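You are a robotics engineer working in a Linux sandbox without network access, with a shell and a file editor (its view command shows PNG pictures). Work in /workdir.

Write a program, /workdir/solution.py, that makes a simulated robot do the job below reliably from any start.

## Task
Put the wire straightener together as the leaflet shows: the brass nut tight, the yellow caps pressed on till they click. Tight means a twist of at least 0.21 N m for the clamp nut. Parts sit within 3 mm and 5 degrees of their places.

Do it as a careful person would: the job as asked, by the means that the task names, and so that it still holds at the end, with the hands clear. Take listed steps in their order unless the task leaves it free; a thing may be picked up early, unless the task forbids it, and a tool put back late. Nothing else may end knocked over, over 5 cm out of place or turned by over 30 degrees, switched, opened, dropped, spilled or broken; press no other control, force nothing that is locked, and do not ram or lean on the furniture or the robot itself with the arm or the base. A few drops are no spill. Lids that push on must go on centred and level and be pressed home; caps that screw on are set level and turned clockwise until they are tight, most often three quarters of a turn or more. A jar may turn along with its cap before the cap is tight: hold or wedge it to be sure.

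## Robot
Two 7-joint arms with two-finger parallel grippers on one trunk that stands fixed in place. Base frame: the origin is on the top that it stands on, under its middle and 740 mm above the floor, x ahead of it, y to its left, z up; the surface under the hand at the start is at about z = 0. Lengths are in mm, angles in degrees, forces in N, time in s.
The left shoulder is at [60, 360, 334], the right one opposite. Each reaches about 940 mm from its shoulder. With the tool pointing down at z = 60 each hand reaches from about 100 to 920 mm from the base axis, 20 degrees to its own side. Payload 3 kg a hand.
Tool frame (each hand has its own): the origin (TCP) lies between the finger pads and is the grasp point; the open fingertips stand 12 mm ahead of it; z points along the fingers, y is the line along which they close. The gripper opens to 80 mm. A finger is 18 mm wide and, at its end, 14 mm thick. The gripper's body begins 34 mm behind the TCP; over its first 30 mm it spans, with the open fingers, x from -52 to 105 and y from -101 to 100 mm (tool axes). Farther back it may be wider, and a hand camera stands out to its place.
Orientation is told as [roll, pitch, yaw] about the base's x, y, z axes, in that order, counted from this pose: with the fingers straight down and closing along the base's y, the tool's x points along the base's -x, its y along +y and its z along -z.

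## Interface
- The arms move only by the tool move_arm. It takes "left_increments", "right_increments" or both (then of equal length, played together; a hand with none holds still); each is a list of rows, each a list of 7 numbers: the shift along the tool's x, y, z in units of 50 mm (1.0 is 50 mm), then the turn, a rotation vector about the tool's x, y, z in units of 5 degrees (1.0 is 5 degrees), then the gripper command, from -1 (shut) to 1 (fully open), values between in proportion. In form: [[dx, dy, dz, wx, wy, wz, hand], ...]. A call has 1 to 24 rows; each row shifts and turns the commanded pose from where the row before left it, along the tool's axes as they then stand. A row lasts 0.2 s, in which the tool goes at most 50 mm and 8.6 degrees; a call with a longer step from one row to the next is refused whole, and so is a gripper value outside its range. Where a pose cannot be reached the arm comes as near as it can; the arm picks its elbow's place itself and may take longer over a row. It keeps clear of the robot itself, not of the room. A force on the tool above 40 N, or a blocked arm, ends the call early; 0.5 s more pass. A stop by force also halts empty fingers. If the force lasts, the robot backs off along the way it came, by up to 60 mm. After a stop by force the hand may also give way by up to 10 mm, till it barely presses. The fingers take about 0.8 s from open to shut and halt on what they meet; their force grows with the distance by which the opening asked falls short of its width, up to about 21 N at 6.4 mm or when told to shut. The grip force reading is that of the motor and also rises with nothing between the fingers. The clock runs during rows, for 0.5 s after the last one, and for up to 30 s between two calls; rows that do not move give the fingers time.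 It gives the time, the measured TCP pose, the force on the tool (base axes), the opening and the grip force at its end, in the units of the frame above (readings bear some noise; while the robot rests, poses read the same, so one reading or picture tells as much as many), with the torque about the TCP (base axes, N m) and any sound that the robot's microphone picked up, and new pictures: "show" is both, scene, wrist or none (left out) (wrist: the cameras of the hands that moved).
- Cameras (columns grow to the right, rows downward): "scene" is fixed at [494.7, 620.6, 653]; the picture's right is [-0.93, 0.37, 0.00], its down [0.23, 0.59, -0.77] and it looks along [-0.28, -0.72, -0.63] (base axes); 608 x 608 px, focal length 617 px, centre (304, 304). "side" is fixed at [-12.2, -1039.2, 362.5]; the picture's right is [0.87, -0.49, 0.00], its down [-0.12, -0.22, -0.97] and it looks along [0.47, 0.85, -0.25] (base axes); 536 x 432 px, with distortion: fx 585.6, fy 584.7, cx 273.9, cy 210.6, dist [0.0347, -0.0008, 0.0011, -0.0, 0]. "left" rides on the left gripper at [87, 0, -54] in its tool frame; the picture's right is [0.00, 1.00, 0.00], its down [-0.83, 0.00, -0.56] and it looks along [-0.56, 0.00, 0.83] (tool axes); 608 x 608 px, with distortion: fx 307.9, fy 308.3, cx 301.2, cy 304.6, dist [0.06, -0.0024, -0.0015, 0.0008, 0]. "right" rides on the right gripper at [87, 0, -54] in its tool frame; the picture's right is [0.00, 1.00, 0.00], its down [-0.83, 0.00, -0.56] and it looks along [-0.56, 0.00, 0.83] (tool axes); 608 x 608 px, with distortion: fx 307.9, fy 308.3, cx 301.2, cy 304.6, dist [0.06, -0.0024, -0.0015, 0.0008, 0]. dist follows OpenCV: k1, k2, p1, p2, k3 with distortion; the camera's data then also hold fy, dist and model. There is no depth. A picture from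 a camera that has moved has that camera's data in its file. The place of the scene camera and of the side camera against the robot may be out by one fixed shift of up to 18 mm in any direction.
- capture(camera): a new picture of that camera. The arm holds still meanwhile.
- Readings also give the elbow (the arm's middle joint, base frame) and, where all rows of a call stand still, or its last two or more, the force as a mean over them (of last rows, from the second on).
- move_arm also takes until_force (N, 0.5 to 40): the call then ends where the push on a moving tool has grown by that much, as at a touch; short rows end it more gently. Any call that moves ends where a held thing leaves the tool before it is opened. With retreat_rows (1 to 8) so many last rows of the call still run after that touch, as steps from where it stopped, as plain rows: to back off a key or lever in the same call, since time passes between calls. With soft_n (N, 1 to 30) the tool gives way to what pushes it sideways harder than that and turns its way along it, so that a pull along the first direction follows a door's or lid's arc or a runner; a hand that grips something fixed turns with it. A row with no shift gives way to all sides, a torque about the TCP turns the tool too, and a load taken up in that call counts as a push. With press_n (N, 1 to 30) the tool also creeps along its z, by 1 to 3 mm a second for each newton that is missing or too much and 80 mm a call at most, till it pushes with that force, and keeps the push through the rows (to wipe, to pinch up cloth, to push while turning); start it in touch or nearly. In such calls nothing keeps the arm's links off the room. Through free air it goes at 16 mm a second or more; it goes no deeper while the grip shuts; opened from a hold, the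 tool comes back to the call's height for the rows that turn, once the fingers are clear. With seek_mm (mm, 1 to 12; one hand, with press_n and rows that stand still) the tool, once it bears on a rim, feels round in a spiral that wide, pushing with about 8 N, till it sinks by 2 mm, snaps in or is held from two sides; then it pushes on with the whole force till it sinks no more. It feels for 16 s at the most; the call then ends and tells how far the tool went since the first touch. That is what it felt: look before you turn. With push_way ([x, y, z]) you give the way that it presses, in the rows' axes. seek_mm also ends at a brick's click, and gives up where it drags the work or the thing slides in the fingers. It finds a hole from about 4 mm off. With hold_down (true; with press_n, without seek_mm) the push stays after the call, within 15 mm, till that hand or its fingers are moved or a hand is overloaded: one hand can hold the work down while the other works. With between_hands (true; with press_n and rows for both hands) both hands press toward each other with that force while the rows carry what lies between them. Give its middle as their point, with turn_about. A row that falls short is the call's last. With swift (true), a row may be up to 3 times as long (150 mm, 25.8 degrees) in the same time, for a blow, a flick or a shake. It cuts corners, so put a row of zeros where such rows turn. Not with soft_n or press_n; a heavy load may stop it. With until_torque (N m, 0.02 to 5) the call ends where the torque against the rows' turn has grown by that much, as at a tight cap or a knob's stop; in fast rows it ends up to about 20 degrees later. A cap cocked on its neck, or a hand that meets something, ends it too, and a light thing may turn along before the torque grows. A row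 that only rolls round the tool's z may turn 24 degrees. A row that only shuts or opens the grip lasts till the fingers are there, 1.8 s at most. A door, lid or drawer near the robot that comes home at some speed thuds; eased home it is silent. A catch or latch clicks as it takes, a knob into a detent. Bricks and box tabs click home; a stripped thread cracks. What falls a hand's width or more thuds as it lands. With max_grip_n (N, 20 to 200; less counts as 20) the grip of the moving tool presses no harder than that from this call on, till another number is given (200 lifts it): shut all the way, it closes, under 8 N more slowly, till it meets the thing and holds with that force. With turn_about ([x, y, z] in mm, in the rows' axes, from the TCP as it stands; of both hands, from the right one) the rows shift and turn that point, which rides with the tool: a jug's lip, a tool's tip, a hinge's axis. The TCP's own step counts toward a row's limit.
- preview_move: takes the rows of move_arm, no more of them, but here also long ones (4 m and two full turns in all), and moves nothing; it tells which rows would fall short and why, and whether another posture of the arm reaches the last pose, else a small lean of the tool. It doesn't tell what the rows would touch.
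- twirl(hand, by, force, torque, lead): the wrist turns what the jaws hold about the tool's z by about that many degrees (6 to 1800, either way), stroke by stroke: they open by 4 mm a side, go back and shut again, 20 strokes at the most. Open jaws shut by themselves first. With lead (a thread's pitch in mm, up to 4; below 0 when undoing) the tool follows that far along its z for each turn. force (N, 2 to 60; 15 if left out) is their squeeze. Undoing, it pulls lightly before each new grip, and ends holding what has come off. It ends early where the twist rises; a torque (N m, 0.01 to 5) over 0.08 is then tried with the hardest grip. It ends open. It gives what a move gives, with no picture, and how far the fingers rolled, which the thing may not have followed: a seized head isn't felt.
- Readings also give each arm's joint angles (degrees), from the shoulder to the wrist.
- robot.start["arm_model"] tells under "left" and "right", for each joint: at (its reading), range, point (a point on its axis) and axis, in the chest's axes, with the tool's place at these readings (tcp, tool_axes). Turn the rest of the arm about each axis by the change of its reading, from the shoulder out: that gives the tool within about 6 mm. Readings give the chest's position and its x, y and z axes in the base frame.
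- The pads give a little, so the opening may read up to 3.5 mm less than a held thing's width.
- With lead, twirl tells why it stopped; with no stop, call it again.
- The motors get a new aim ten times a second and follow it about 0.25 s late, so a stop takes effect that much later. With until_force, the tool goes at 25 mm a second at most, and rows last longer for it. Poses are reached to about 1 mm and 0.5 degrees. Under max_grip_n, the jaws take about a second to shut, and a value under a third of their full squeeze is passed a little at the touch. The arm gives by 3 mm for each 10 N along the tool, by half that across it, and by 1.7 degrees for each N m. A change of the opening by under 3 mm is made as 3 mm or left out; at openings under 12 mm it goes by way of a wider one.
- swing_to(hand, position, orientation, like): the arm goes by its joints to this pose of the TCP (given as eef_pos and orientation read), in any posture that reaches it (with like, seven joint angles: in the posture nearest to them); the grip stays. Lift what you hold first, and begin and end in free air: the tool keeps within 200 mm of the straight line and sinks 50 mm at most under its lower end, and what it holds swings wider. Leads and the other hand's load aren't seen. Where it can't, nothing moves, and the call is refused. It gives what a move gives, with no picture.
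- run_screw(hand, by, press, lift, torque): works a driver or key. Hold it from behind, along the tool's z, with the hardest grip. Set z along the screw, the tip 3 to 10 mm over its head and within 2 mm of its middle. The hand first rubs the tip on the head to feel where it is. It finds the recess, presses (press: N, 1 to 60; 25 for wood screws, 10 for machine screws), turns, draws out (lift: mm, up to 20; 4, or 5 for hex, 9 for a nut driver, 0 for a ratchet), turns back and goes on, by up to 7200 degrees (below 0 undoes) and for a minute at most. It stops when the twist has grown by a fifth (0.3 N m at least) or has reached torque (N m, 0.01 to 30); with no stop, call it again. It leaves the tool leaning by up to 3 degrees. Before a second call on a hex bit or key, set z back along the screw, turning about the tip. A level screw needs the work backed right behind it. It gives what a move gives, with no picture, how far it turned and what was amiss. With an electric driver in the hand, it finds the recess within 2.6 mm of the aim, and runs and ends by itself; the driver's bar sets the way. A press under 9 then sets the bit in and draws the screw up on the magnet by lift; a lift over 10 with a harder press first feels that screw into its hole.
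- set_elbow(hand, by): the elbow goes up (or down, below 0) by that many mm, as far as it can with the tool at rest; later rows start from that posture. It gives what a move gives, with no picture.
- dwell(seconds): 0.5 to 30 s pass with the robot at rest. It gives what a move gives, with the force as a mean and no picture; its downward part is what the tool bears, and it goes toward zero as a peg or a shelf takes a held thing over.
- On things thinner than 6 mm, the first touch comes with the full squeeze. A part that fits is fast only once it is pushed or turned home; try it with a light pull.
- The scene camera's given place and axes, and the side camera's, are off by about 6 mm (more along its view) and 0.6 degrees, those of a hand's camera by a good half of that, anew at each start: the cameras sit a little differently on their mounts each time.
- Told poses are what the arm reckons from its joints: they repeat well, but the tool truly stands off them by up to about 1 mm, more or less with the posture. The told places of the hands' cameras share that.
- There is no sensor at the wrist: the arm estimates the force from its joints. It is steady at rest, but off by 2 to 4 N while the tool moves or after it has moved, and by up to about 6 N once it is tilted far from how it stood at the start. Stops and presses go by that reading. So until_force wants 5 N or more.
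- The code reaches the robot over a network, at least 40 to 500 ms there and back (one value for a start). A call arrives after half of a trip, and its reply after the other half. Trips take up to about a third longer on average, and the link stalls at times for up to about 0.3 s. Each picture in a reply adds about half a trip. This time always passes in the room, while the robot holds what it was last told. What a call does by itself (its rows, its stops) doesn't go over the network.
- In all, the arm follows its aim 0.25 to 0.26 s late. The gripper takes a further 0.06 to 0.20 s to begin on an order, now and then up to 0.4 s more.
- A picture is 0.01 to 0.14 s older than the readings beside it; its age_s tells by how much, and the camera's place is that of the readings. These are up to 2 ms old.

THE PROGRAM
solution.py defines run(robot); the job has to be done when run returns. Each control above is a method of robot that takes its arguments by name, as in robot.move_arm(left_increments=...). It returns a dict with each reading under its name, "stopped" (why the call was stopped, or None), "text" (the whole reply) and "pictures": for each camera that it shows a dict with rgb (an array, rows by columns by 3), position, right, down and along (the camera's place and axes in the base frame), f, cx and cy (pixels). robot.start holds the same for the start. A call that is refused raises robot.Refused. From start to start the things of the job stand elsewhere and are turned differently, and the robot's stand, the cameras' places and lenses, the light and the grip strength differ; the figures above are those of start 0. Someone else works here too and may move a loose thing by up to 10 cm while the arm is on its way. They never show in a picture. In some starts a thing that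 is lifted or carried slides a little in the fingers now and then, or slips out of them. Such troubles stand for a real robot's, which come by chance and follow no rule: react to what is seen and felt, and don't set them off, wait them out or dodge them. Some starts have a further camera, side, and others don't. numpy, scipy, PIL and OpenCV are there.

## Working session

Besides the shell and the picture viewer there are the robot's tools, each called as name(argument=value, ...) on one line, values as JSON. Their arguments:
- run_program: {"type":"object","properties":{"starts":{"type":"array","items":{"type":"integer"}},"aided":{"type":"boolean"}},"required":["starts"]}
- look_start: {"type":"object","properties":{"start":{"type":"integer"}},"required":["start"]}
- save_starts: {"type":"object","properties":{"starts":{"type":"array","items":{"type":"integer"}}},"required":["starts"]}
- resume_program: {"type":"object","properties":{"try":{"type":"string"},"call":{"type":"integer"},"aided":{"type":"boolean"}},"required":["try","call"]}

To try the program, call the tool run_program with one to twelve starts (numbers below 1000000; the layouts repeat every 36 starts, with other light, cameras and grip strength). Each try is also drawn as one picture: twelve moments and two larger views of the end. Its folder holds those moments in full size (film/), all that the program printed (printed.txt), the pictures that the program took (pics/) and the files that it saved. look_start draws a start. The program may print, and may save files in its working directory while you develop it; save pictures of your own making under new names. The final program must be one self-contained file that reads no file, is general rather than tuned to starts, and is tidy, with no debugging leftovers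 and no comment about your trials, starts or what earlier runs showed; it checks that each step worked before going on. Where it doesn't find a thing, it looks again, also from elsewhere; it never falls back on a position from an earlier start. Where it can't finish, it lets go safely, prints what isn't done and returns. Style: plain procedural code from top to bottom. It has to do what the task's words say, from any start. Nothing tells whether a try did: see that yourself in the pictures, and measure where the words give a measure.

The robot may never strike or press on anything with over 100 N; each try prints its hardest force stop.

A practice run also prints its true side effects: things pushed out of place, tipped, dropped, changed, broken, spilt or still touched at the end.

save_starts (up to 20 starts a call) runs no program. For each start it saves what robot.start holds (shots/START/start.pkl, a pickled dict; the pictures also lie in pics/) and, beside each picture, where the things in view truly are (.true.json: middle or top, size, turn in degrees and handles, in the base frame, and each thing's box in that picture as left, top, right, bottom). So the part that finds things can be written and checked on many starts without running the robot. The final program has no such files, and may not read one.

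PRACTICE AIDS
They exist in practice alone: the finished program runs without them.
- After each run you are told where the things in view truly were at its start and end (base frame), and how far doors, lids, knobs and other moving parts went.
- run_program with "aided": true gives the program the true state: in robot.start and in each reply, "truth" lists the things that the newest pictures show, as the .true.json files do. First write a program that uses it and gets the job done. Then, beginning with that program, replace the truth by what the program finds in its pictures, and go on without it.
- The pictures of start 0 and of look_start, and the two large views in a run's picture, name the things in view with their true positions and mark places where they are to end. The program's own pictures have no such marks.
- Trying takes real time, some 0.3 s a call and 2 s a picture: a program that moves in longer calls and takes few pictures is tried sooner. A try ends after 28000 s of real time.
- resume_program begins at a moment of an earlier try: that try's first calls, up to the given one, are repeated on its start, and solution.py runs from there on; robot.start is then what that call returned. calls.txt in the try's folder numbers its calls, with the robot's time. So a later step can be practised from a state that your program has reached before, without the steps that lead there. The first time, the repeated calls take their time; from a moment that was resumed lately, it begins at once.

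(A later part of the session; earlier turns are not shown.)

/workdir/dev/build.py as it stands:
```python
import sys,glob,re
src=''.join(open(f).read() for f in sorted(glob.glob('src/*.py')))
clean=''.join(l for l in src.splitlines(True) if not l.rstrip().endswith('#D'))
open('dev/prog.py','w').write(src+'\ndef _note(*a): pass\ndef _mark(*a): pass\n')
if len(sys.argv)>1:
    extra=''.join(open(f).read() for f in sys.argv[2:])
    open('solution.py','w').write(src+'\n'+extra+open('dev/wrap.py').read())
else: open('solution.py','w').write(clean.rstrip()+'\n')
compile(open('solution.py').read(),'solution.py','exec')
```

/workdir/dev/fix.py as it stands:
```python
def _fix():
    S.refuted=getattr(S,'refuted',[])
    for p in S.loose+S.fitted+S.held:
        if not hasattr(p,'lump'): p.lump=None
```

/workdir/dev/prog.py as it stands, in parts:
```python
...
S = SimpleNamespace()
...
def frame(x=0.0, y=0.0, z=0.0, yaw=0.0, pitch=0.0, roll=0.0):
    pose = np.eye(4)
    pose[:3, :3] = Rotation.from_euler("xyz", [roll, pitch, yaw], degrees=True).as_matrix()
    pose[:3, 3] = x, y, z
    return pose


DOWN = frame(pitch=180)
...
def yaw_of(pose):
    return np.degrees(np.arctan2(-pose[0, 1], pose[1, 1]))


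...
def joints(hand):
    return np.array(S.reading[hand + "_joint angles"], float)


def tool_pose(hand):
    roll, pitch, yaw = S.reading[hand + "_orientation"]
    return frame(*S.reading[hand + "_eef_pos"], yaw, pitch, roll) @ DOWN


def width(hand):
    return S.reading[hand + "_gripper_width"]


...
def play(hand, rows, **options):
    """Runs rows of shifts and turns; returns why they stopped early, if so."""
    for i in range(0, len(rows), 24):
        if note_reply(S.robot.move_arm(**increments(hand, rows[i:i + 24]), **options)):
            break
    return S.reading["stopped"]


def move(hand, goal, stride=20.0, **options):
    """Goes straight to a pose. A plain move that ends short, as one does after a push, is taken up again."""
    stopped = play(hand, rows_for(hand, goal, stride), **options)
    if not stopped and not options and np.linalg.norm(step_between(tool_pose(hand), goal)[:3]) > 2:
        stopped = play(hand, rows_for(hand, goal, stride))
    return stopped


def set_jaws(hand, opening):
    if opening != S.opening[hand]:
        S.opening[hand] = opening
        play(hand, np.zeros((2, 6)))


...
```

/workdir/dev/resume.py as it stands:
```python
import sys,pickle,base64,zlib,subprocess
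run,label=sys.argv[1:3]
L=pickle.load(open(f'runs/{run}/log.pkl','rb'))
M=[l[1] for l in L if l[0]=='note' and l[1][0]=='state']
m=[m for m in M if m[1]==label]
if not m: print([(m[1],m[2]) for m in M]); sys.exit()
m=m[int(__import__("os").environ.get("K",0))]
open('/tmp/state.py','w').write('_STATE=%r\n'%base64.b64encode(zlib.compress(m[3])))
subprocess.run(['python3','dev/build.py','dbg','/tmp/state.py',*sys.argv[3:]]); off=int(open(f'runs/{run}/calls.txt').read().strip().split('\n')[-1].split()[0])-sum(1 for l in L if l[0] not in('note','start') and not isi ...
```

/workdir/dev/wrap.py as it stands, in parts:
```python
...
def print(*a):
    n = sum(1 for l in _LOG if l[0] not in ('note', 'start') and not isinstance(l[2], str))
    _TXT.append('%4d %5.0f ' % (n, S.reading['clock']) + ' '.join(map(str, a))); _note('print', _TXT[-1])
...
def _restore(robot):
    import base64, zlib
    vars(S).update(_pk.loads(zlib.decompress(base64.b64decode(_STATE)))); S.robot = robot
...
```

```bash
cd /workdir; cat src/30_see.py src/40_find.py
```

```text
# ---------------------------------------------------------------- pictures

TABLE_COLOUR = np.array([130.0, 120.0, 100.0])
GREEN, RED, BLUE, YELLOW, BRASS = (-1, 1, 0), (1, -1, 0), (-1, 0, 1), (1, 0, -1), (0, 1, -1)
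BRIGHT, DARK = (1, 0, 0), (-0.34, -0.33, -0.33)


def told_mount(hand):
    picture = S.reading["pictures"][hand]
    camera = np.eye(4)
    camera[:3, :3] = Rotation.from_matrix(np.array([picture[k] for k in ("right", "down", "along")]).T).as_matrix()
    camera[:3, 3] = picture["position"]
    return np.linalg.inv(tool_pose(hand)) @ camera


def camera_of(view):
    return view.tool @ S.mount[view.hand]


def depth(view, points):
    camera = camera_of(view)
    return (points - camera[:3, 3]) @ camera[:3, 2]


def project(view, points):
    camera = camera_of(view)
    seen = (points - camera[:3, 3]) @ camera[:3, :3]
    x, y = (seen[..., i] / np.maximum(seen[..., 2], 1) for i in (0, 1))
    k1, k2, p1, p2, k3 = view.dist
    r = np.minimum(x * x + y * y, 6)
    bent = np.stack([x * k + 2 * p1 * x * y + p2 * (r + 2 * x * x), y * k + p1 * (r + 2 * y * y) + 2 * p2 * x * y], -1)
    return bent * view.focal + view.centre


def on_level(view, pixels, z):
    """Where the rays through the pixels meet the given height."""
    flat = cv2.undistortPoints((np.reshape(pixels, (-1, 1, 2)) - view.centre) / view.focal, np.eye(3), view.dist)
    camera = camera_of(view)
    rays = np.c_[flat[:, 0], np.ones(len(flat))] @ camera[:3, :3].T
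    return camera[:3, 3] + rays * (z - camera[2, 3]) / np.minimum(rays[:, 2:], -1e-3)


def cover(view, mask, points, margin=0):
    """Sets the pixels that the convex body of these points takes up."""
    ahead = depth(view, points) > 15
    if ahead.any():
        hull = cv2.convexHull(project(view, points[ahead]).round().astype(np.int32))
        cv2.fillConvexPoly(mask, hull, 1)
        if margin:
            cv2.polylines(mask, [hull], True, 1, 2 * margin)
    return mask


def read_at(image, pixels, outside):
    """The image's values at the nearest pixels."""
    column, row = np.moveaxis(np.rint(pixels).astype(int), -1, 0)
    inside = (column >= 3) & (row >= 3) & (column < image.shape[1] - 3) & (row < image.shape[0] - 3)
    return np.where(inside, image[row * inside, column * inside], outside)


def robot_mask(view):
    """The pixels that the fingers, the arms and the mast take up."""
    mask = np.zeros(view.rgb.shape[:2], np.uint8)
    half = width(view.hand) / 2
    bodies = [grid([-30, 24], np.linspace(-100, 100, 9), [-36])]
    for s in (1, -1):
        bodies += [grid([-9, 9], [s * half, s * (half + 14)], [-9, 12]),
                   np.vstack([grid([-9, 9], [s * (half + 4), s * (half + 15)], [-6]),
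                              grid([-11, 11], [s * (half + 6), s * (half + 28)], [-36])])]
    for body in bodies:
        cover(view, mask, apply(view.tool, body), 4)
    cover(view, mask, np.vstack([ring(0, 0, 0, 50), ring(0, 0, 60, 50)]), 2)
    cover(view, mask, grid([-120, 72], [-27, 27], [60, 112]), 2)
    for hand in HANDS:
        x, y = S.model[hand]["point"][0][:2]
        cover(view, mask, np.vstack([ring(x, y, 0, 74), ring(x - 100, y, 0, 96), ring(x, y, 200, 62)]))
        for *centre, radius in whole_arm(hand, joints(hand)):
            if radius > 40 and depth(view, centre) > 1.7 * radius:
                cover(view, mask, centre + radius * np.vstack([np.roll(ring(0, 0, 0, 1, 8), i, 1) for i in range(3)]))
    return mask


def look(hand):
    """A picture from the hand's camera, with colours scaled so that the table always looks alike."""
    picture = S.robot.capture(camera=hand)["pictures"][hand]
    view = SimpleNamespace(hand=hand, tool=tool_pose(hand), rgb=np.array(picture["rgb"], np.float32),
                           focal=np.array([picture["f"], picture.get("fy", picture["f"])]),
                           centre=np.array([picture["cx"], picture["cy"]]) - 0.5,
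                           dist=np.array(picture.get("dist", np.zeros(5)), float))
    view.hidden, view.screens = robot_mask(view), []
    spots = project(view, grid(np.arange(100, 480, 10), np.arange(-420, 420, 10), [0]))
    column, row = np.rint(spots[read_at(view.hidden, spots, 1) == 0]).astype(int).T
    table = np.median(view.rgb[row, column] if len(row) > 100 else view.rgb[view.hidden == 0], 0)
    tint = S.tint.setdefault(hand, TABLE_COLOUR / table)
    view.rgb = cv2.GaussianBlur(view.rgb * np.float32(tint * TABLE_COLOUR[1] / (tint * table)[1]), (0, 0), 0.7)
    return view


# ---------------------------------------------------------------- fitting shapes to edges

def slab(half_x, half_y, top, chamfer):
    """A block with chamfered edges."""
    x, y = half_x - chamfer, half_y - chamfer
    return np.vstack([grid([-half_x, half_x], [-y, y], [chamfer, top - chamfer]), grid([-x, x], [-y, y], [top]),
                      grid([-x, x], [-half_y, half_y], [chamfer, top - chamfer])])


# Convex outlines, each with the colour that is stronger inside it than outside and the least step at its edge.
SHAPES = {
    "plate": [(slab(62.5, 150, PLATE_TOP, 3), GREEN, 3)]
             + [(lathed((51.2, 5), (53, 3.5), at=at), BRIGHT, 8) for at in PLATE_STUDS]
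             + [(lathed((26.3, 10), (28, 8.5), at=at), BRIGHT, 8) for at in PLATE_STUDS]
             + [(lathed((30.8, 4), at=at), BRIGHT, 8) for at in PINS[::2]]
             + [(grid([x - 19.5, x + 19.5], [y - 13.5, y + 13.5], [28]), BRIGHT, 8) for x, y in SOCKETS]
             + [(lathed((16.8, 8.3), at=at), BRIGHT, 8) for at in BOLTS],
    "slide": [(slab(29, 56, 12, 0.5), RED, 8)]
             + [(lathed((12, 4.3), at=(16, y)), (-1, 0, 0), 8) for y in (-42, 0, 42)]
             + [(lathed((35.2, 5), (37, 3.5), at=(-17, y)), (0, 1, 0), 8) for y in (-32, 32)],
    "roller": [],
    "cap": [(lathed((1.3, 10.93), (13.5, 10.93), (15, 9.4)), YELLOW, 8)],
    "nut": [(lathed((20, 15.65), (35, 15.65), (36, 14.6)), BRASS, 5), (lathed((0, 11.25), (19, 11.25)), BRASS, 5)],
    "guide": [(grid([-7.7, 7.7], [-13.7, 13.7], [0.6, 34]), DARK, 6)],
    "leaflet": [(np.array([[x, y, z] for x, z in ((0, 2), (LEAFLET_RUN, LEAFLET_HEIGHT))
                           for y in (-LEAFLET_HALF_WIDTH, LEAFLET_HALF_WIDTH)]), BRIGHT, 8)],
}

# Round marks that show only on a face turned to the camera: the face's frame, radius, colour and least step.
MARKS = {
    "slide": [],
    "roller": [(frame(z=8, pitch=pitch) @ frame(z=z), radius, colour, least) for pitch in (0, 180)
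               for z, radius, colour, least in ((6.95, 15.87, BLUE, 5), (7.2, 8.6, YELLOW, 5), (6.9, 5.1, DARK, 8))],
    "cap": [(frame(z=1.1, pitch=180), 5.15, DARK, 8)],
    "nut": [(frame(z=34.8), 4.25, DARK, 8), (frame(z=1, pitch=180), 4.25, DARK, 8)],
    "guide": [(frame(8 * s, 0, 20, pitch=90 * s), 5.6, BRIGHT, 8) for s in (1, -1)],
}


def marks_of(view, part, pose):
    """The outlines of a part's marks that face the camera."""
    shape = []
    for face, radius, colour, least in MARKS[part.kind]:
        face = own_frame(part) @ face
        eye = apply(np.linalg.inv(pose @ face), camera_of(view)[:3, 3])
        if eye[2] > 0.25 * np.linalg.norm(eye):
            shape.append((apply(face, lathed((0, radius))), colour, least))
    return shape


def shape_of(view, part, pose):
    own = own_frame(part)
    return [(apply(own, corners), *look) for corners, *look in SHAPES[part.kind]] + marks_of(view, part, pose)


def outline(view, pose, corners):
    """Points a few pixels apart round the outline of a convex body, and the outward directions there."""
    pixels = project(view, apply(pose, corners))
    a = cv2.convexHull(pixels.astype(np.float32), returnPoints=False)[:, 0]
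    b = np.roll(a, -1)
    along = pixels[b] - pixels[a]
    length = np.linalg.norm(along, axis=1)
    ends = np.r_[0, np.cumsum(length)]
    spacing = max(2.5, ends[-1] / 400)
    at = np.arange(spacing / 2, ends[-1], spacing)
    k = np.searchsorted(ends, at) - 1
    t = (at - ends[k]) / length[k]
    clear = (length[k] < 12) | (np.minimum(t, 1 - t) * length[k] > 2.5)
    k, t = k[clear], t[clear, None]
    return corners[a[k]] * (1 - t) + corners[b[k]] * t, np.c_[along[k, 1], -along[k, 0]] / length[k, None]


def screened(view, points):
    """Which of the points lie in or behind the blocks that are taken as screens in this picture."""
    toward = camera_of(view)[:3, 3] - points
    rays = points + np.arange(2, 90, 3)[:, None, None] * toward / np.linalg.norm(toward, axis=1, keepdims=True)
    behind = np.zeros(len(points), bool)
    for solid in view.screens:
        behind |= ((beside(rays, solid) <= 0) & (rays[..., 2] < solid[6])).any(0)
    return behind


def find_edges(view, shape, pose, reach):
    """The outlines' points in sight, their outward directions, and the edge found for each (NaN if none)."""
    offsets = np.arange(-reach - 1, reach + 1.01, 0.5)
    result = [(np.zeros((0, 3)), np.zeros((0, 2)), np.zeros((0, 2)))]
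    shape = [entry for entry in shape if depth(view, apply(pose, entry[0])).min() > 15]
    filled = {colour: np.zeros_like(view.hidden) for _, colour, _ in shape}
    for corners, colour, _ in shape:
        cover(view, filled[colour], apply(pose, corners))
    for corners, colour, least in shape:
        points, normals = outline(view, pose, corners)
        pixels = project(view, apply(pose, points))
        sight = (read_at(view.hidden, pixels, 1) == 0) & (read_at(filled[colour], pixels + 2 * normals, 0) == 0)
        sight &= ~screened(view, apply(pose, points))
        points, normals, pixels = points[sight], normals[sight], pixels[sight]
        lines = pixels[:, None] + offsets[:, None] * normals[:, None]
        lines = np.stack([lines + k * normals[:, None, ::-1] * [1, -1] for k in (-1, 0, 1)])
        profile = sum(weight * map_coordinates(view.rgb[..., c], [lines[..., 1], lines[..., 0]], order=1).mean(0)
                      for c, weight in enumerate(colour) if weight)
        drop = profile[:, :-2] - profile[:, 2:]
        peak = np.argmax(drop[:, 1:-1], 1) + 1
        before, best, after = (drop[np.arange(len(peak)), peak + i] for i in (-1, 0, 1))
        offset = offsets[peak + 1] + 0.25 * (before - after) / np.minimum(before - 2 * best + after, -1e-6)
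        edges = pixels + normals * offset[:, None]
        real = (best > least) & (best >= before) & (best >= after) & (read_at(view.hidden, edges, 1) == 0)
        result.append((points, normals, np.where(real[:, None], edges, np.nan)))
    return [np.concatenate(column) for column in zip(*result)]


def fit(view, shape, pose, doubt, reaches, axes=np.eye(4)):
    """Moves a shape onto the picture's edges; also tells what share of its outline is then matched.

    doubt tells how far the pose may be off along and about each of the axes, which are given in its own frame.
    """
    def moved(step):
        return pose @ axes @ nudge(step * doubt) @ np.linalg.inv(axes)

    def misses(step):
        return ((project(view, apply(moved(step), points[real])) - edges[real]) * normals[real]).sum(1)

    step = np.zeros(6)
    for reach in reaches:
        points, normals, edges = find_edges(view, shape, moved(step), reach)
        real = ~np.isnan(edges[:, 0])
        if real.sum() < 8:
            return pose, 0.0
        miss = misses(step)
        slope = np.array([misses(step + 1e-3 * unit) - miss for unit in np.eye(6)]).T / 1e-3
        change = np.zeros(6)
        for _ in range(6):
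            weight = 1 / (1 + ((miss + slope @ change) / (reach / 5)) ** 2)
            change = -np.linalg.solve((slope.T * weight) @ slope + np.eye(6), slope.T @ (weight * miss) + step)
        step += change
    return moved(step), (np.abs(misses(step)) < 1).sum() / len(real)


# ---------------------------------------------------------------- finding things

SAME_COLOUR = (["slide"], ["cap", "nut"], ["roller"], ["guide"])


def coloured(view, kind):
    """The pixels that have the colour of that kind of thing."""
    r, g, b = np.moveaxis(view.rgb, -1, 0)
    if kind == "plate":
        return (g > 1.1 * r) & (g > 1.06 * b)
    if kind == "slide":
        return (g < 0.55 * r) & (r > 45)
    if kind == "roller":
        return (b > 1.2 * g) & (b > 1.2 * r) & (b > 40)
    if kind == "guide":
        return (np.maximum(r, b) < 52) | ((r < 92) & (b > 0.9 * r) & (b < 1.15 * r) & (g < 1.1 * r))
    return (b < 0.58 * g) & (g > 0.55 * r) & (r > 50)


def patches(mask, least):
    """The convex hulls of a mask's patches, as pixels."""
    contours = cv2.findContours(mask.astype(np.uint8), cv2.RETR_EXTERNAL, cv2.CHAIN_APPROX_SIMPLE)[0]
    return [cv2.convexHull(c)[:, 0] for c in contours if cv2.contourArea(c) >= least]


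def overlap(view, hull, corners):
    """The common part of a patch and a convex body's outline, as a share of both together."""
    a, b = hull.astype(np.float32), cv2.convexHull(project(view, corners).astype(np.float32))
    common = cv2.intersectConvexConvex(a, b)[0]
    return common / (cv2.contourArea(a) + cv2.contourArea(b) - common)


def rectangle(view, hull, z):
    """The middle, the heading of the short side and the sides of a patch that lies at height z."""
    (x, y), (a, b), yaw = cv2.minAreaRect(on_level(view, hull, z)[:, :2].astype(np.float32))
    return x, y, yaw + 90 * (a > b), min(a, b), max(a, b)


def find_leaflet(views):
    """Tries the leaflet's outline all over the table for the place where it is bright inside and dark outside."""
    def border(inset):
        slant = np.hypot(LEAFLET_RUN, LEAFLET_HEIGHT)
        across, up = LEAFLET_HALF_WIDTH - inset, slant - inset
        face = np.vstack([grid([inset, up], np.linspace(-180, 180, 7)), grid(np.linspace(30, 270, 6), [-across, across])])
        return np.c_[face[:, 0] * LEAFLET_RUN / slant, face[:, 1], face[:, 0] * LEAFLET_HEIGHT / slant]

    places = grid(np.arange(340, 700, 9), np.arange(-400, 400, 9), [0])
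    brightness = [np.where(view.hidden, np.nan, view.rgb[..., 0]) for view in views]
    best, leaflet = 300, None
    for yaw in range(-27, 28, 3):
        score = 0
        for view, image in zip(views, brightness):
            inner, outer = (read_at(image, project(view, places[:, None] + apply(frame(yaw=yaw), border(inset))), np.nan)
                            for inset in (10, -10))
            score += np.nansum(np.clip(np.minimum(inner - outer, inner - TABLE_COLOUR[0]), -30, 30), 1)
        if score.max() > best:
            best, leaflet = score.max(), frame(*places[score.argmax()], yaw)
    if leaflet is None:
        return None
    fits = [fit(view, SHAPES["leaflet"], leaflet, [6, 6, 0, 0, 0, 2], [8, 5, 4]) for view in views]
    return max(fits, key=lambda f: f[1])[0]


def leaflet_mask(view):
    corners = np.vstack([grid([-3, LEAFLET_DEPTH], [-1, 1], [0]), grid([LEAFLET_RUN], [-1, 1], [LEAFLET_HEIGHT])])
    corners[:, 1] *= LEAFLET_HALF_WIDTH
    corners = apply(S.leaflet, corners)
    edges = np.vstack([np.linspace(a, b, 12) for a in corners for b in corners])
    return cover(view, np.zeros_like(view.hidden), edges, 2)


def find_plate(views):
    best, plate = 0.3, None
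    for view in views:
        for hull in patches(coloured(view, "plate") & ~(view.hidden | leaflet_mask(view)).astype(bool), 1500):
            x, y, yaw, short, long = rectangle(view, hull, PLATE_TOP)
            if abs(short - 130) < 20 and abs(long - 303) < 20:
                for turn in (0, 180):
                    pose, share = fit(view, SHAPES["plate"], frame(x, y, 0, yaw + turn), [5, 5, 3, 0, 0, 2], [6, 4, 2])
                    if share > best:
                        best, plate = share, pose
    return plate


def body(part):
    """The corners of what shows as one patch of the part's colour."""
    own = lathed((14.95, 15.87)) if part.kind == "roller" else SOLID[part.kind]
    return apply(own_frame(part), own)


def over_plate(points):
    return (np.abs(apply(np.linalg.inv(S.plate), points)[..., :2]) < [62.5, 150]).all(-1)


def guesses(view, hull, kind, lie):
    """Parts that lie on the table in this way and would show much like the patch, the likeliest first."""
    part = new_part(kind, np.eye(4), lie)
    corners = body(part)
    middle = (corners.min(0) + corners.max(0)) / 2
    moments = cv2.moments(hull)
    centre = np.array([moments["m10"], moments["m01"]]) / moments["m00"]
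    if any(over_plate(on_level(view, centre, middle[2] + z)[0]) for z in (0, PLATE_TOP)):
        return []
    x, y, _ = on_level(view, centre, middle[2])[0]
    if kind == "slide":
        yaws = rectangle(view, hull, middle[2])[2] + np.array([0, 180])
    else:
        yaws = np.arange(0, 360 / len(turns_of(part)), 20)
    poses = [frame(x, y, 0, yaw) @ frame(*-middle[:2]) for yaw in yaws]
    rated = sorted(((overlap(view, hull, apply(pose, corners)), pose) for pose in poses), key=lambda r: -r[0])
    return [new_part(kind, pose, lie) for share, pose in rated[:6] if share > 0.42]


def rate(view, hull, part):
    """Fits a guess to the picture and scores it; tells how much speaks for it, with its marks and what is known."""
    turn = 10 * (len(turns_of(part)) <= 2)
    part.pose, share = fit(view, shape_of(view, part, part.pose), part.pose, [3, 3, 0, 0, 0, turn], [5, 3, 2])
    part.score = share * overlap(view, hull, apply(part.pose, body(part)))
    points, normals, edges = find_edges(view, marks_of(view, part, part.pose), part.pose, 2)
    misses = ((project(view, apply(part.pose, points)) - edges) * normals).sum(1)
    marked = (np.abs(misses) < 1.5).sum() / max(len(misses), 8)
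    known = any(apart(part.pose, p.pose) < 18 and alike(part, p) for p in S.loose)
    far = np.linalg.norm(camera_of(view)[:3, 3] - part.pose[:3, 3]) > 380
    if part.score < (0.45 if part.lie == UPRIGHT else 0.4) or (part.lie == UPTURNED and marked < 0.4 and not known):
        return 0.0
    belief = (0.35 if far else 0.12) if known else 0 if part.lie == UPRIGHT else -0.4 if far else -0.1
    return part.score + 0.45 * marked + belief


def identify(view, hull, kinds):
    """The part that explains a patch best, if any does."""
    best, found = 0.3, None
    lies = [(kind, lie) for kind in kinds for lie in [UPRIGHT] + FALLEN[kind]]
    for kind, lie in sorted(lies, key=lambda entry: on_its_side(entry[1])):
        parts = [new_part(kind, p.pose, lie) for p in S.loose
                 if (p.kind, p.lie) == (kind, lie) and overlap(view, hull, apply(p.pose, body(p))) > 0.42]
        if not (on_its_side(lie) and found and found.score > 0.85):
            parts += guesses(view, hull, kind, lie)
        for part in parts:
            merit = rate(view, hull, part)
            if merit > best:
                best, found = merit, part
    return found


def out_of_sight(view, parts):
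    """The pixels that the robot, the leaflet, the plate's sockets and these parts take up."""
    taken = view.hidden | leaflet_mask(view)
    taken[[0, -1]] = taken[:, [0, -1]] = 1
    for part in parts:
        cover(view, taken, apply(part.pose, body(part)), 4)
    for x, y in SOCKETS:
        cover(view, taken, apply(S.plate, grid([x - 19, x + 19], [y - 13, y + 13], [PLATE_TOP, 28])), 1)
    return taken


def sightings(view, taken):
    """The loose parts that a picture shows whole."""
    rim = cv2.dilate(taken, np.ones((3, 3), np.uint8))
    eye = camera_of(view)[:3, 3]
    found = []
    for kinds in SAME_COLOUR:
        for hull in patches(coloured(view, kinds[0]) & (taken == 0), 25):
            x, y, _ = on_level(view, hull.mean(0), 10)[0]
            steep = np.hypot(x - eye[0], y - eye[1]) < 2.8 * eye[2]
            if steep and -50 < x < 720 and abs(y) < 850 and not rim[hull[:, 1], hull[:, 0]].any():
                part = identify(view, hull, kinds)
                if part and all(apart(part.pose, other.pose) > 20 for other in found + S.refuted):
                    found.append(part)
    return found


def missing(kind):
    """How many parts of the kind are neither fitted nor in a hand nor known to lie about."""
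    return COUNT[kind] - sum(part.kind == kind for part in S.loose + S.fitted + S.held)


def forget(part):
    S.loose = [p for p in S.loose if p is not part]


def take_stock(view):
    """Brings the list of loose parts up to date with a picture."""
    taken = out_of_sight(view, S.fitted)
    seen = sightings(view, taken)
    for part in list(S.loose):
        twin = next((s for s in seen if apart(s.pose, part.pose) < 18), None)
        if twin:
            seen = [s for s in seen if s is not twin]
            if twin.score > (0.45 if twin.kind == part.kind else part.score):
                vars(part).update(vars(twin))
            continue
        place = cover(view, np.zeros_like(taken), apply(part.pose, body(part))) > 0
        in_sight = place.any() and not taken[place].any() and shape_of(view, part, part.pose)
        if in_sight and coloured(view, part.kind)[place].mean() < 0.1:
            forget(part)
    for part in seen:
        S.loose.append(part)
        if missing(part.kind) < 0:
            forget(min((p for p in S.loose if p.kind == part.kind), key=lambda p: p.score))


def unexplained(view, kind):
    """Rates pixels: 1 where they have the kind's colour but show no known part, 0 where one could hide, else -1."""
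    kinds = next(kinds for kinds in SAME_COLOUR if kind in kinds)
    taken = out_of_sight(view, [part for part in S.loose + S.fitted if part.kind in kinds])
    hiding = np.zeros_like(taken)
    for part in S.loose + S.fitted:
        cover(view, hiding, apply(part.pose, solid_of(part)))
    r, g, b = np.moveaxis(view.rgb, -1, 0)
    shadow = (kind == "guide") & ((g > 1.08 * r + 2) | (b > 1.15 * r + 2) | (r > 1.25 * g + 3))
    return np.where(taken, 0.0, np.where(coloured(view, kind) & ~shadow, 1.0, hiding - 1.0))


def best_fit(points, votes, corner, step, places):
    """The pose, bred from these places, in which the points lie on many votes and show broadly; and their mean vote."""
    turns = Rotation.from_quat(S.random.normal(size=(len(places), 4)))
    for spread in np.geomspace(1, 0.06, 24):
        places = places + S.random.normal(0, 6 * spread, places.shape)
        turns = Rotation.from_rotvec(S.random.normal(0, 0.4 * spread, places.shape)) * turns
        clouds = points @ turns.as_matrix().transpose(0, 2, 1)
        backing = map_coordinates(votes, ((clouds + places[:, None] - corner) / step).T, order=1, cval=-1).mean(0)
        breadth = np.linalg.det(clouds.transpose(0, 2, 1)[:, :2] @ clouds[..., :2]) ** 0.15
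        best = np.repeat(np.argsort(-backing * breadth)[:len(places) // 10], 10)
        places, turns = places[best], turns[best]
    return places[0], turns[0], backing[best[0]]


def find_stray(views, kind, corner, far_corner, step, least):
    """The part, turned in any way within a box, that unexplained pixels back best, if so many pictures back it."""
    axes = [np.arange(a, b, step) for a, b in zip(corner, far_corner)]
    points = grid(*axes)
    votes = sum(read_at(unexplained(view, kind), project(view, points), 0) for view in views)
    votes = np.where((points[:, 2] > PLATE_TOP * over_plate(points) - 2) & (points[:, 2] < 75), votes, -len(views))
    if votes.max() < least:
        return None
    corners = body(new_part(kind, np.eye(4)))
    middle = corners.mean(0)
    a, b = S.random.choice(corners - middle, (2, 200))
    along, outward = S.random.random((2, 200, 1))
    inner = 0.8 * a if kind == "roller" else (a + along * (b - a)) * outward ** 0.25
    places = S.random.choice(points[votes >= 0.7 * votes.max()], 1500)
    place, turn, backing = best_fit(inner, votes.reshape([len(axis) for axis in axes]), corner, step, places)
    yaw, pitch, spin = turn.as_euler("ZYZ", degrees=True)
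    part = new_part(kind, np.eye(4), (spin, pitch - 180 * (kind == "roller" and pitch > 90)))
    part.pose = frame(*place, yaw) @ frame(*-apply(own_frame(part), middle))
    part.score = backing / len(views)
    return part if backing >= least else None
```

```bash
cd /workdir; cat dev/wrap.py; cat > dev/x4.py <<'E'
def run(robot):
    _restore(robot); _fix()
    hand='right'; S.opening[hand]=48.0
    def tz(): return S.reading[hand+'_torque'][2]
    def nut():
        r=robot.capture(camera=hand)
        return [(t.get('name'),t.get('turn'),t.get('middle',t.get('top'))) for t in r.get('truth',[]) if 'nut' in str(t.get('name'))] or r.get('truth')
    def roll(by,stride,**o):
        n=int(np.ceil(abs(by)/stride))
        return play(hand,[[0,0,0,0,0,by/n/5]]*n,**o)
    def show(w): print(w,'tz',tz(),'yaw',round(yaw_of(tool_pose(hand)),1),tool_pose(hand)[:3,3].round(1),'F',S.reading[hand+'_wrist_force'],'T',S.reading[hand+'_torque'],'w',width(hand),S.reading[hand+'_grip_force'],'q',joints(hand).round())
    home=tool_pose(hand)[:3,3]
    print(nut())
    move(hand,frame(*home,60)@DOWN); show('back')
    stops=0
    for k in range(9):
        set_jaws(hand,0); show('grip')
        st=roll(120,6,until_torque=0.2); show('rolled %s'%bool(st))
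        play(hand,np.zeros((3,6))); show('still')
        if st:
            stops+=1
            for j in range(4):
                roll(3,1); show('  more')
            play(hand,np.zeros((10,6))); show('  still')
        set_jaws(hand,40); show('open')
        print(nut())
        move(hand,frame(*home,60)@DOWN); show('back')
        if stops>=3: break
E
python3 dev/resume.py 035_start60 step1 dev/fix.py dev/x4.py
```

```text
import pickle as _pk, time as _tm, traceback as _tb
_run = run
_LOG = []
class _Spy:
    def __init__(s, r): s.r = r; s.start = r.start; s.Refused = r.Refused
    def __getattr__(s, name):
        def f(**kw):
            try: out = getattr(s.r, name)(**kw)
            except s.r.Refused as e:
                _LOG.append((name, kw, 'REFUSED ' + str(e))); print('   refused', name, str(e)[:100]); raise
            rec = dict(out); rec['pictures'] = {c: {k: v for k, v in p.items() if k != 'rgb'} | {'png': cv2.imencode('.png', p['rgb'])[1]} for c, p in out['pictures'].items()}
            _LOG.append((name, kw, rec)); return out
        return f
import builtins as _bi
_TXT = []
def print(*a):
    n = sum(1 for l in _LOG if l[0] not in ('note', 'start') and not isinstance(l[2], str))
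    _TXT.append('%4d %5.0f ' % (n, S.reading['clock']) + ' '.join(map(str, a))); _note('print', _TXT[-1])
def _note(*a): _LOG.append(('note', a, None))
def _mark(label):
    n = sum(1 for l in _LOG if l[0] not in ('note', 'start') and not isinstance(l[2], str))
    _note('state', label, n, _pk.dumps({k: ({**v, 'pictures': {}} if k == 'reading' else v) for k, v in vars(S).items() if k != 'robot'}))
def _restore(robot):
    import base64, zlib
    vars(S).update(_pk.loads(zlib.decompress(base64.b64decode(_STATE)))); S.robot = robot
def run(robot):
    np.set_printoptions(suppress=True, linewidth=200); t = _tm.time(); c = _tm.process_time()
    _LOG.append(('start', {}, {k: v for k, v in robot.start.items() if k != 'pictures'}))
    try: _run(_Spy(robot))
    finally:
        _pk.dump(_LOG, open('log.pkl', 'wb')); open('dbg.txt', 'w').write('\n'.join(_TXT) + '\n'); _bi.print(_TXT[-1] if _TXT else '', 'real %.0f s, cpu %.0f s' % (_tm.time() - t, _tm.process_time() - c))
call 96
```

resume_program(try="035_start60", call=128, aided=true)

```text
start 60: the program ran to its end; ended at 413 s after 57 calls; force stops 0; side effects: none; picture: runs/036_start60/film.png
truly, at the start (base frame, mm): roller slide middle [475.0, -381.0, 19.0], turned -118.0 degrees; grooved roller middle [199.0, -33.0, 8.0], turned -11.0 degrees; grooved roller middle [554.0, 234.0, 8.0], turned -104.0 degrees; grooved roller middle [421.0, 155.0, 8.0], turned -157.0 degrees; grooved roller middle [401.0, 298.0, 8.0], turned 144.0 degrees; grooved roller middle [287.0, 207.0, 8.0], turned 131.0 degrees; wire guide middle [243.0, 345.0, 17.0], turned -148.0 degrees; wire guide middle [444.0, -122.0, 17.0], turned 43.0 degrees; clamp nut middle [263.0, -444.0, 18.0], turned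 39.0 degrees; stud cap middle [355.0, -402.0, 8.0], turned 94.0 degrees; stud cap middle [391.0, -320.0, 8.0], turned 93.0 degrees; stud cap middle [215.0, -237.0, 8.0], turned 66.0 degrees; stud cap middle [474.0, -60.0, 8.0], turned 137.0 degrees; stud cap middle [368.0, -252.0, 8.0], turned 129.0 degrees; leaflet middle [630.0, -38.0, 133.0], turned -88.0 degrees; leaflet middle [921.0, -50.0, 133.0], turned 90.0 degrees
truly, at the end (base frame, mm): roller slide middle [344.0, -50.0, 35.0], turned -90.0 degrees; grooved roller middle [199.0, -33.0, 8.0], turned -11.0 degrees; grooved roller middle [554.0, 234.0, 8.0], turned -104.0 degrees; grooved roller middle [421.0, 155.0, 8.0], turned -157.0 degrees; grooved roller middle [401.0, 298.0, 8.0], turned 144.0 degrees; grooved roller middle [287.0, 207.0, 8.0], turned 131.0 degrees; wire guide middle [243.0, 345.0, 17.0], turned -148.0 degrees; wire guide middle [444.0, -122.0, 17.0], turned 43.0 degrees; clamp nut middle [360.0, -50.0, 47.0], turned 4.0 degrees; stud cap middle [355.0, -402.0, 8.0], turned 94.0 degrees; stud cap middle [391.0, -320.0, 8.0], turned 93.0 degrees; stud cap middle [215.0, -237.0, 8.0], turned 66.0 degrees; stud cap middle [474.0, -60.0, 8.0], turned 137.0 degrees; stud cap middle [368.0, -252.0, 8.0], turned 129.0 degrees; leaflet middle [630.0, -38.0, 133.0], turned -88.0 degrees
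  57   413 back tz -0.19 yaw 59.8 [327.6 -49.4  90.7] F [0.2, -1.1, -0.2] T [0.2, 0.03, -0.19] w 39.9 0.0 q [ 60.   8. -10. 154.   4.  18. -14.] real 72 s, cpu 0 s
```

```bash
cd /workdir; cut -c1-260 runs/036_start60/dbg.txt
```

```text
   1   119 [('clamp nut', None, None)]
   3   291 back tz -0.09 yaw 59.8 [327.4 -48.7  89.6] F [0.8, -1.3, -0.8] T [0.14, -0.06, -0.09] w 47.9 0.2 q [ 63.   8. -13. 154.   5.  19. -14.]
   4   292 grip tz -0.08 yaw 59.7 [327.4 -48.7  89.4] F [0.8, -1.4, -0.8] T [0.16, -0.07, -0.08] w 0.0 16.8 q [ 63.   8. -13. 154.   5.  19. -14.]
   5   297 rolled False tz -0.33 yaw -60.4 [327.3 -48.8  88.3] F [-0.3, -0.3, -1.2] T [0.14, 0.01, -0.33] w 0.0 16.5 q [ 82.  10. -30. 154.  15.  19.  99.]
   6   298 still tz -0.34 yaw -60.2 [327.2 -48.8  88.3] F [-0.4, -0.4, -1.1] T [0.15, -0.01, -0.34] w 0.0 16.4 q [ 82.  10. -30. 154.  15.  19.  99.]
   7   299 open tz -0.34 yaw -60.2 [327.2 -48.8  88.3] F [-0.4, -0.4, -1.2] T [0.16, -0.01, -0.34] w 39.9 0.0 q [ 82.  10. -30. 154.  15.  19.  99.]
   8   299 [('clamp nut', None, None)]
   9   304 back tz -0.04 yaw 60.1 [326.7 -48.9  90.4] F [-0.2, -0.5, -1.4] T [0.14, -0.22, -0.04] w 39.9 0.0 q [ 61.   8. -11. 154.   4.  18. -13.]
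  10   306 grip tz 0.01 yaw 59.7 [326.8 -49.   90.4] F [-0.1, -1.1, -0.9] T [0.15, -0.21, 0.01] w 0.0 16.6 q [ 61.   8. -11. 154.   4.  18. -13.]
  11   310 rolled False tz -0.3 yaw -60.2 [327.6 -49.2  90.4] F [0.1, -0.2, -1.5] T [0.0, 0.19, -0.3] w 0.0 16.2 q [ 80.   9. -28. 154.  13.  19. 100.]
  12   311 still tz -0.3 yaw -60.1 [327.5 -49.1  90.5] F [0.1, -0.4, -1.6] T [0.02, 0.19, -0.3] w 0.0 16.4 q [ 80.   9. -28. 154.  13.  19. 100.]
  13   313 open tz -0.3 yaw -60.1 [327.5 -49.1  90.5] F [0.1, -0.3, -1.5] T [0.01, 0.18, -0.3] w 39.9 0.1 q [ 80.   9. -28. 154.  13.  19. 100.]
  14   313 [('clamp nut', None, None)]
  15   318 back tz -0.26 yaw 59.9 [327.6 -48.7  90.7] F [0.1, -0.8, -0.1] T [0.03, -0.14, -0.26] w 39.9 0.0 q [ 64.   8. -14. 154.   6.  19. -15.]
  16   319 grip tz -0.09 yaw 59.9 [327.3 -49.4  90.6] F [0.5, -0.3, 0.2] T [-0.14, 0.04, -0.09] w 0.0 16.7 q [ 64.   8. -14. 154.   6.  18. -15.]
  17   324 rolled False tz -0.26 yaw -60.2 [327.1 -48.8  90.5] F [-0.5, -0.8, -0.5] T [0.13, -0.1, -0.26] w 0.0 16.4 q [ 82.   9. -30. 154.  14.  19. 100.]
  18   325 still tz -0.27 yaw -60.0 [327.  -48.9  90.6] F [-0.5, -0.7, -0.4] T [0.14, -0.1, -0.27] w 0.0 16.6 q [ 82.   9. -30. 154.  14.  19. 100.]
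  19   326 open tz -0.27 yaw -60.0 [327.  -48.9  90.5] F [-0.5, -0.8, -0.3] T [0.15, -0.09, -0.27] w 39.9 0.0 q [ 82.   9. -30. 154.  14.  19.  99.]
  20   326 [('clamp nut', None, None)]
  21   331 back tz -0.08 yaw 60.0 [326.9 -49.2  90.6] F [0.5, -0.8, -1.0] T [0.07, 0.05, -0.08] w 39.9 0.0 q [ 61.   8. -11. 154.   4.  18. -14.]
  22   332 grip tz -0.08 yaw 60.0 [326.9 -49.2  90.6] F [0.5, -0.9, -1.0] T [0.08, 0.06, -0.08] w 0.0 16.8 q [ 61.   8. -11. 154.   4.  18. -14.]
  23   337 rolled False tz -0.15 yaw -60.3 [327.8 -49.2  90.5] F [-0.3, -1.9, 0.1] T [0.18, -0.07, -0.15] w 0.0 16.3 q [ 80.   9. -28. 154.  13.  19. 100.]
  24   338 still tz -0.14 yaw -60.2 [327.7 -49.2  90.5] F [-0.4, -2.0, 0.1] T [0.17, -0.09, -0.14] w 0.0 16.9 q [ 80.   9. -28. 154.  13.  19. 100.]
  25   340 open tz -0.14 yaw -60.2 [327.7 -49.2  90.5] F [-0.4, -1.9, 0.2] T [0.16, -0.08, -0.14] w 39.9 0.2 q [ 80.   9. -28. 154.  13.  19. 100.]
  26   340 [('clamp nut', None, None)]
  27   344 back tz -0.09 yaw 60.0 [327.4 -49.5  90.5] F [0.1, -1.0, 0.1] T [0.16, -0.06, -0.09] w 39.9 0.1 q [ 64.   8. -14. 154.   6.  18. -15.]
  28   346 grip tz -0.08 yaw 59.9 [327.4 -49.5  90.4] F [0.0, -1.0, 0.1] T [0.15, -0.07, -0.08] w 0.0 16.3 q [ 64.   8. -14. 154.   6.  18. -14.]
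  29   350 rolled False tz -0.09 yaw -60.3 [327.4 -49.4  90.3] F [0.2, -1.0, -0.5] T [0.06, -0.14, -0.09] w 0.0 17.5 q [ 82.   9. -30. 154.  14.  19. 100.]
  30   351 still tz -0.1 yaw -60.1 [327.4 -49.3  90.4] F [0.1, -0.9, -0.6] T [0.04, -0.15, -0.1] w 0.0 16.0 q [ 82.   9. -30. 154.  14.  19. 100.]
  31   353 open tz -0.11 yaw -60.1 [327.4 -49.3  90.4] F [0.0, -1.1, -0.4] T [0.07, -0.16, -0.11] w 39.9 0.0 q [ 82.   9. -30. 154.  14.  19. 100.]
  32   353 [('clamp nut', None, None)]
  33   358 back tz -0.12 yaw 60.1 [327.3 -49.1  90.4] F [0.0, 0.1, 0.5] T [0.07, 0.03, -0.12] w 39.9 0.0 q [ 61.   8. -11. 154.   4.  18. -14.]
  34   359 grip tz -0.11 yaw 60.0 [327.3 -49.1  90.4] F [0.1, 0.1, 0.5] T [0.07, 0.04, -0.11] w 0.0 16.6 q [ 61.   8. -11. 154.   4.  18. -14.]
  35   364 rolled False tz -0.18 yaw -60.1 [327.2 -49.1  91.5] F [0.3, -0.6, -0.7] T [0.1, -0.15, -0.18] w 0.0 17.0 q [ 81.   9. -29. 154.  12.  19. 101.]
  36   365 still tz -0.19 yaw -59.9 [327.2 -49.1  91.4] F [0.3, -0.6, -0.7] T [0.1, -0.15, -0.19] w 0.0 16.6 q [ 80.   9. -29. 154.  12.  19. 101.]
  37   366 open tz -0.19 yaw -59.9 [327.2 -49.1  91.4] F [0.4, -0.7, -0.7] T [0.1, -0.15, -0.19] w 39.9 0.1 q [ 80.   9. -29. 154.  12.  19. 101.]
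  38   366 [('clamp nut', None, None)]
  39   371 back tz -0.04 yaw 59.7 [327.3 -48.9  89.4] F [0.5, -1.0, -0.2] T [0.19, -0.13, -0.04] w 39.9 0.0 q [ 59.   8.  -9. 154.   5.  18. -14.]
  40   372 grip tz -0.05 yaw 59.8 [327.4 -48.9  89.4] F [0.6, -1.0, -0.1] T [0.19, -0.12, -0.05] w 0.0 16.2 q [ 59.   8.  -9. 154.   5.  18. -14.]
  41   377 rolled False tz -0.35 yaw -60.3 [327.2 -48.9  88.8] F [2.6, -1.4, 0.7] T [0.2, 0.09, -0.35] w 0.0 16.4 q [ 82.   9. -29. 154.  15.  18.  99.]
  42   378 still tz -0.34 yaw -60.1 [327.2 -48.8  88.9] F [2.6, -1.5, 0.7] T [0.2, 0.09, -0.34] w 0.0 16.3 q [ 82.   9. -29. 154.  15.  18.  98.]
  43   380 open tz -0.35 yaw -60.1 [327.1 -48.9  88.9] F [2.6, -1.4, 0.8] T [0.19, 0.09, -0.35] w 39.9 0.1 q [ 82.   9. -29. 154.  15.  18.  98.]
  44   380 [('clamp nut', None, None)]
  45   384 back tz -0.19 yaw 60.0 [327.2 -49.   91. ] F [0.3, -0.5, -0.4] T [0.02, -0.21, -0.19] w 39.9 0.2 q [ 60.   8. -10. 154.   5.  18. -15.]
  46   386 grip tz -0.19 yaw 59.9 [327.1 -49.   91. ] F [0.1, -0.4, -0.5] T [0.0, -0.22, -0.19] w 0.0 16.8 q [ 60.   8. -10. 154.   5.  18. -15.]
  47   391 rolled False tz -0.09 yaw -60.2 [327.5 -49.2  90.9] F [0.0, -1.0, -0.6] T [0.03, -0.06, -0.09] w 0.0 16.5 q [ 80.   9. -28. 154.  13.  19. 100.]
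  48   392 still tz -0.11 yaw -60.0 [327.5 -49.2  91. ] F [0.1, -1.1, -0.6] T [0.04, -0.05, -0.11] w 0.0 16.2 q [ 80.   9. -28. 154.  13.  19. 100.]
  49   393 open tz -0.11 yaw -60.0 [327.5 -49.2  91. ] F [0.3, -1.2, -0.6] T [0.05, -0.03, -0.11] w 39.9 0.1 q [ 80.   9. -28. 154.  13.  19. 100.]
  50   393 [('clamp nut', None, None)]
  51   398 back tz -0.28 yaw 60.0 [327.4 -48.9  90.7] F [0.0, 0.0, -1.1] T [-0.07, 0.03, -0.28] w 39.9 0.0 q [ 64.   8. -13. 154.   6.  19. -15.]
  52   399 grip tz -0.27 yaw 59.9 [327.4 -48.9  90.8] F [-0.1, 0.0, -1.0] T [-0.06, 0.0, -0.27] w 0.0 16.2 q [ 64.   8. -13. 154.   6.  19. -15.]
  53   406 rolled False tz -0.34 yaw -60.0 [327.1 -48.5  90.6] F [1.1, -1.8, 0.1] T [0.18, -0.04, -0.34] w 0.0 16.8 q [ 81.   9. -29. 154.  13.  19. 100.]
  54   407 still tz -0.34 yaw -59.9 [327.2 -48.6  90.6] F [1.1, -1.8, 0.2] T [0.19, -0.04, -0.34] w 0.0 16.4 q [ 81.   9. -29. 154.  13.  19. 100.]
  55   408 open tz -0.33 yaw -59.9 [327.2 -48.6  90.6] F [1.1, -1.8, 0.1] T [0.19, -0.04, -0.33] w 39.9 0.0 q [ 81.   9. -29. 154.  13.  19. 100.]
  56   408 [('clamp nut', None, None)]
  57   413 back tz -0.19 yaw 59.8 [327.6 -49.4  90.7] F [0.2, -1.1, -0.2] T [0.2, 0.03, -0.19] w 39.9 0.0 q [ 60.   8. -10. 154.   4.  18. -14.]
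```

```bash
cd /workdir; sed -i "s/    _restore(robot); _fix()/    _restore(robot); _fix(); S.reading=robot.start/" dev/x4.py; sed -i "s/return \[(t.get('name'),t.get('turn'),t.get('middle',t.get('top'))) for t in r.get('truth',\[\]) if 'nut' in str(t.get('name'))\] or r.get('truth')/return [t for t in r.get('truth',[]) if 'nut' in str(t.get('name'))]/" dev/x4.py; sed -i "s/home=tool_pose(hand)\[:3,3\]/home=np.r_[tool_pose(hand)[:2,3],59.5]/; s/range(9)/range(10)/" dev/x4.py; cat dev/x4.py | head -14; python3 dev/resume.py 035_start60 step1 dev/fix.py dev/x4.py
```

```text
def run(robot):
    _restore(robot); _fix(); S.reading=robot.start
    hand='right'; S.opening[hand]=48.0
    def tz(): return S.reading[hand+'_torque'][2]
    def nut():
        r=robot.capture(camera=hand)
        return [t for t in r.get('truth',[]) if 'nut' in str(t.get('name'))]
    def roll(by,stride,**o):
        n=int(np.ceil(abs(by)/stride))
        return play(hand,[[0,0,0,0,0,by/n/5]]*n,**o)
    def show(w): print(w,'tz',tz(),'yaw',round(yaw_of(tool_pose(hand)),1),tool_pose(hand)[:3,3].round(1),'F',S.reading[hand+'_wrist_force'],'T',S.reading[hand+'_torque'],'w',width(hand),S.reading[hand+'_grip_force'],'q',joints(hand).round())
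    home=np.r_[tool_pose(hand)[:2,3],59.5]
    print(nut())
    move(hand,frame(*home,60)@DOWN); show('back')
call 96
```

resume_program(try="035_start60", call=128, aided=true)

```text
start 60: the program ran to its end; ended at 349 s after 42 calls; force stops 0; side effects: none; picture: runs/037_start60/film.png
truly, at the start (base frame, mm): roller slide middle [475.0, -381.0, 19.0], turned -118.0 degrees; grooved roller middle [199.0, -33.0, 8.0], turned -11.0 degrees; grooved roller middle [554.0, 234.0, 8.0], turned -104.0 degrees; grooved roller middle [421.0, 155.0, 8.0], turned -157.0 degrees; grooved roller middle [401.0, 298.0, 8.0], turned 144.0 degrees; grooved roller middle [287.0, 207.0, 8.0], turned 131.0 degrees; wire guide middle [243.0, 345.0, 17.0], turned -148.0 degrees; wire guide middle [444.0, -122.0, 17.0], turned 43.0 degrees; clamp nut middle [263.0, -444.0, 18.0], turned 39.0 degrees; stud cap middle [355.0, -402.0, 8.0], turned 94.0 degrees; stud cap middle [391.0, -320.0, 8.0], turned 93.0 degrees; stud cap middle [215.0, -237.0, 8.0], turned 66.0 degrees; stud cap middle [474.0, -60.0, 8.0], turned 137.0 degrees; stud cap middle [368.0, -252.0, 8.0], turned 129.0 degrees; leaflet middle [630.0, -38.0, 133.0], turned -88.0 degrees; leaflet middle [921.0, -50.0, 133.0], turned 90.0 degrees
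truly, at the end (base frame, mm): roller slide middle [344.0, -50.0, 35.0], turned -90.0 degrees; grooved roller middle [199.0, -33.0, 8.0], turned -11.0 degrees; grooved roller middle [554.0, 234.0, 8.0], turned -104.0 degrees; grooved roller middle [421.0, 155.0, 8.0], turned -157.0 degrees; grooved roller middle [401.0, 298.0, 8.0], turned 144.0 degrees; grooved roller middle [287.0, 207.0, 8.0], turned 131.0 degrees; wire guide middle [243.0, 345.0, 17.0], turned -148.0 degrees; wire guide middle [444.0, -122.0, 17.0], turned 43.0 degrees; clamp nut middle [360.0, -50.0, 46.0], turned 166.0 degrees; stud cap middle [355.0, -402.0, 8.0], turned 94.0 degrees; stud cap middle [391.0, -320.0, 8.0], turned 93.0 degrees; stud cap middle [215.0, -237.0, 8.0], turned 66.0 degrees; stud cap middle [474.0, -60.0, 8.0], turned 137.0 degrees; stud cap middle [368.0, -252.0, 8.0], turned 129.0 degrees; leaflet middle [630.0, -38.0, 133.0], turned -88.0 degrees
  42   349 back tz -0.24 yaw 59.8 [359.5 -49.3  59.8] F [0.2, -0.7, -1.6] T [0.04, 0.1, -0.24] w 40.2 0.0 q [ 51.  16.  -4. 149.   4.  15. -16.] real 80 s, cpu 0 s
```

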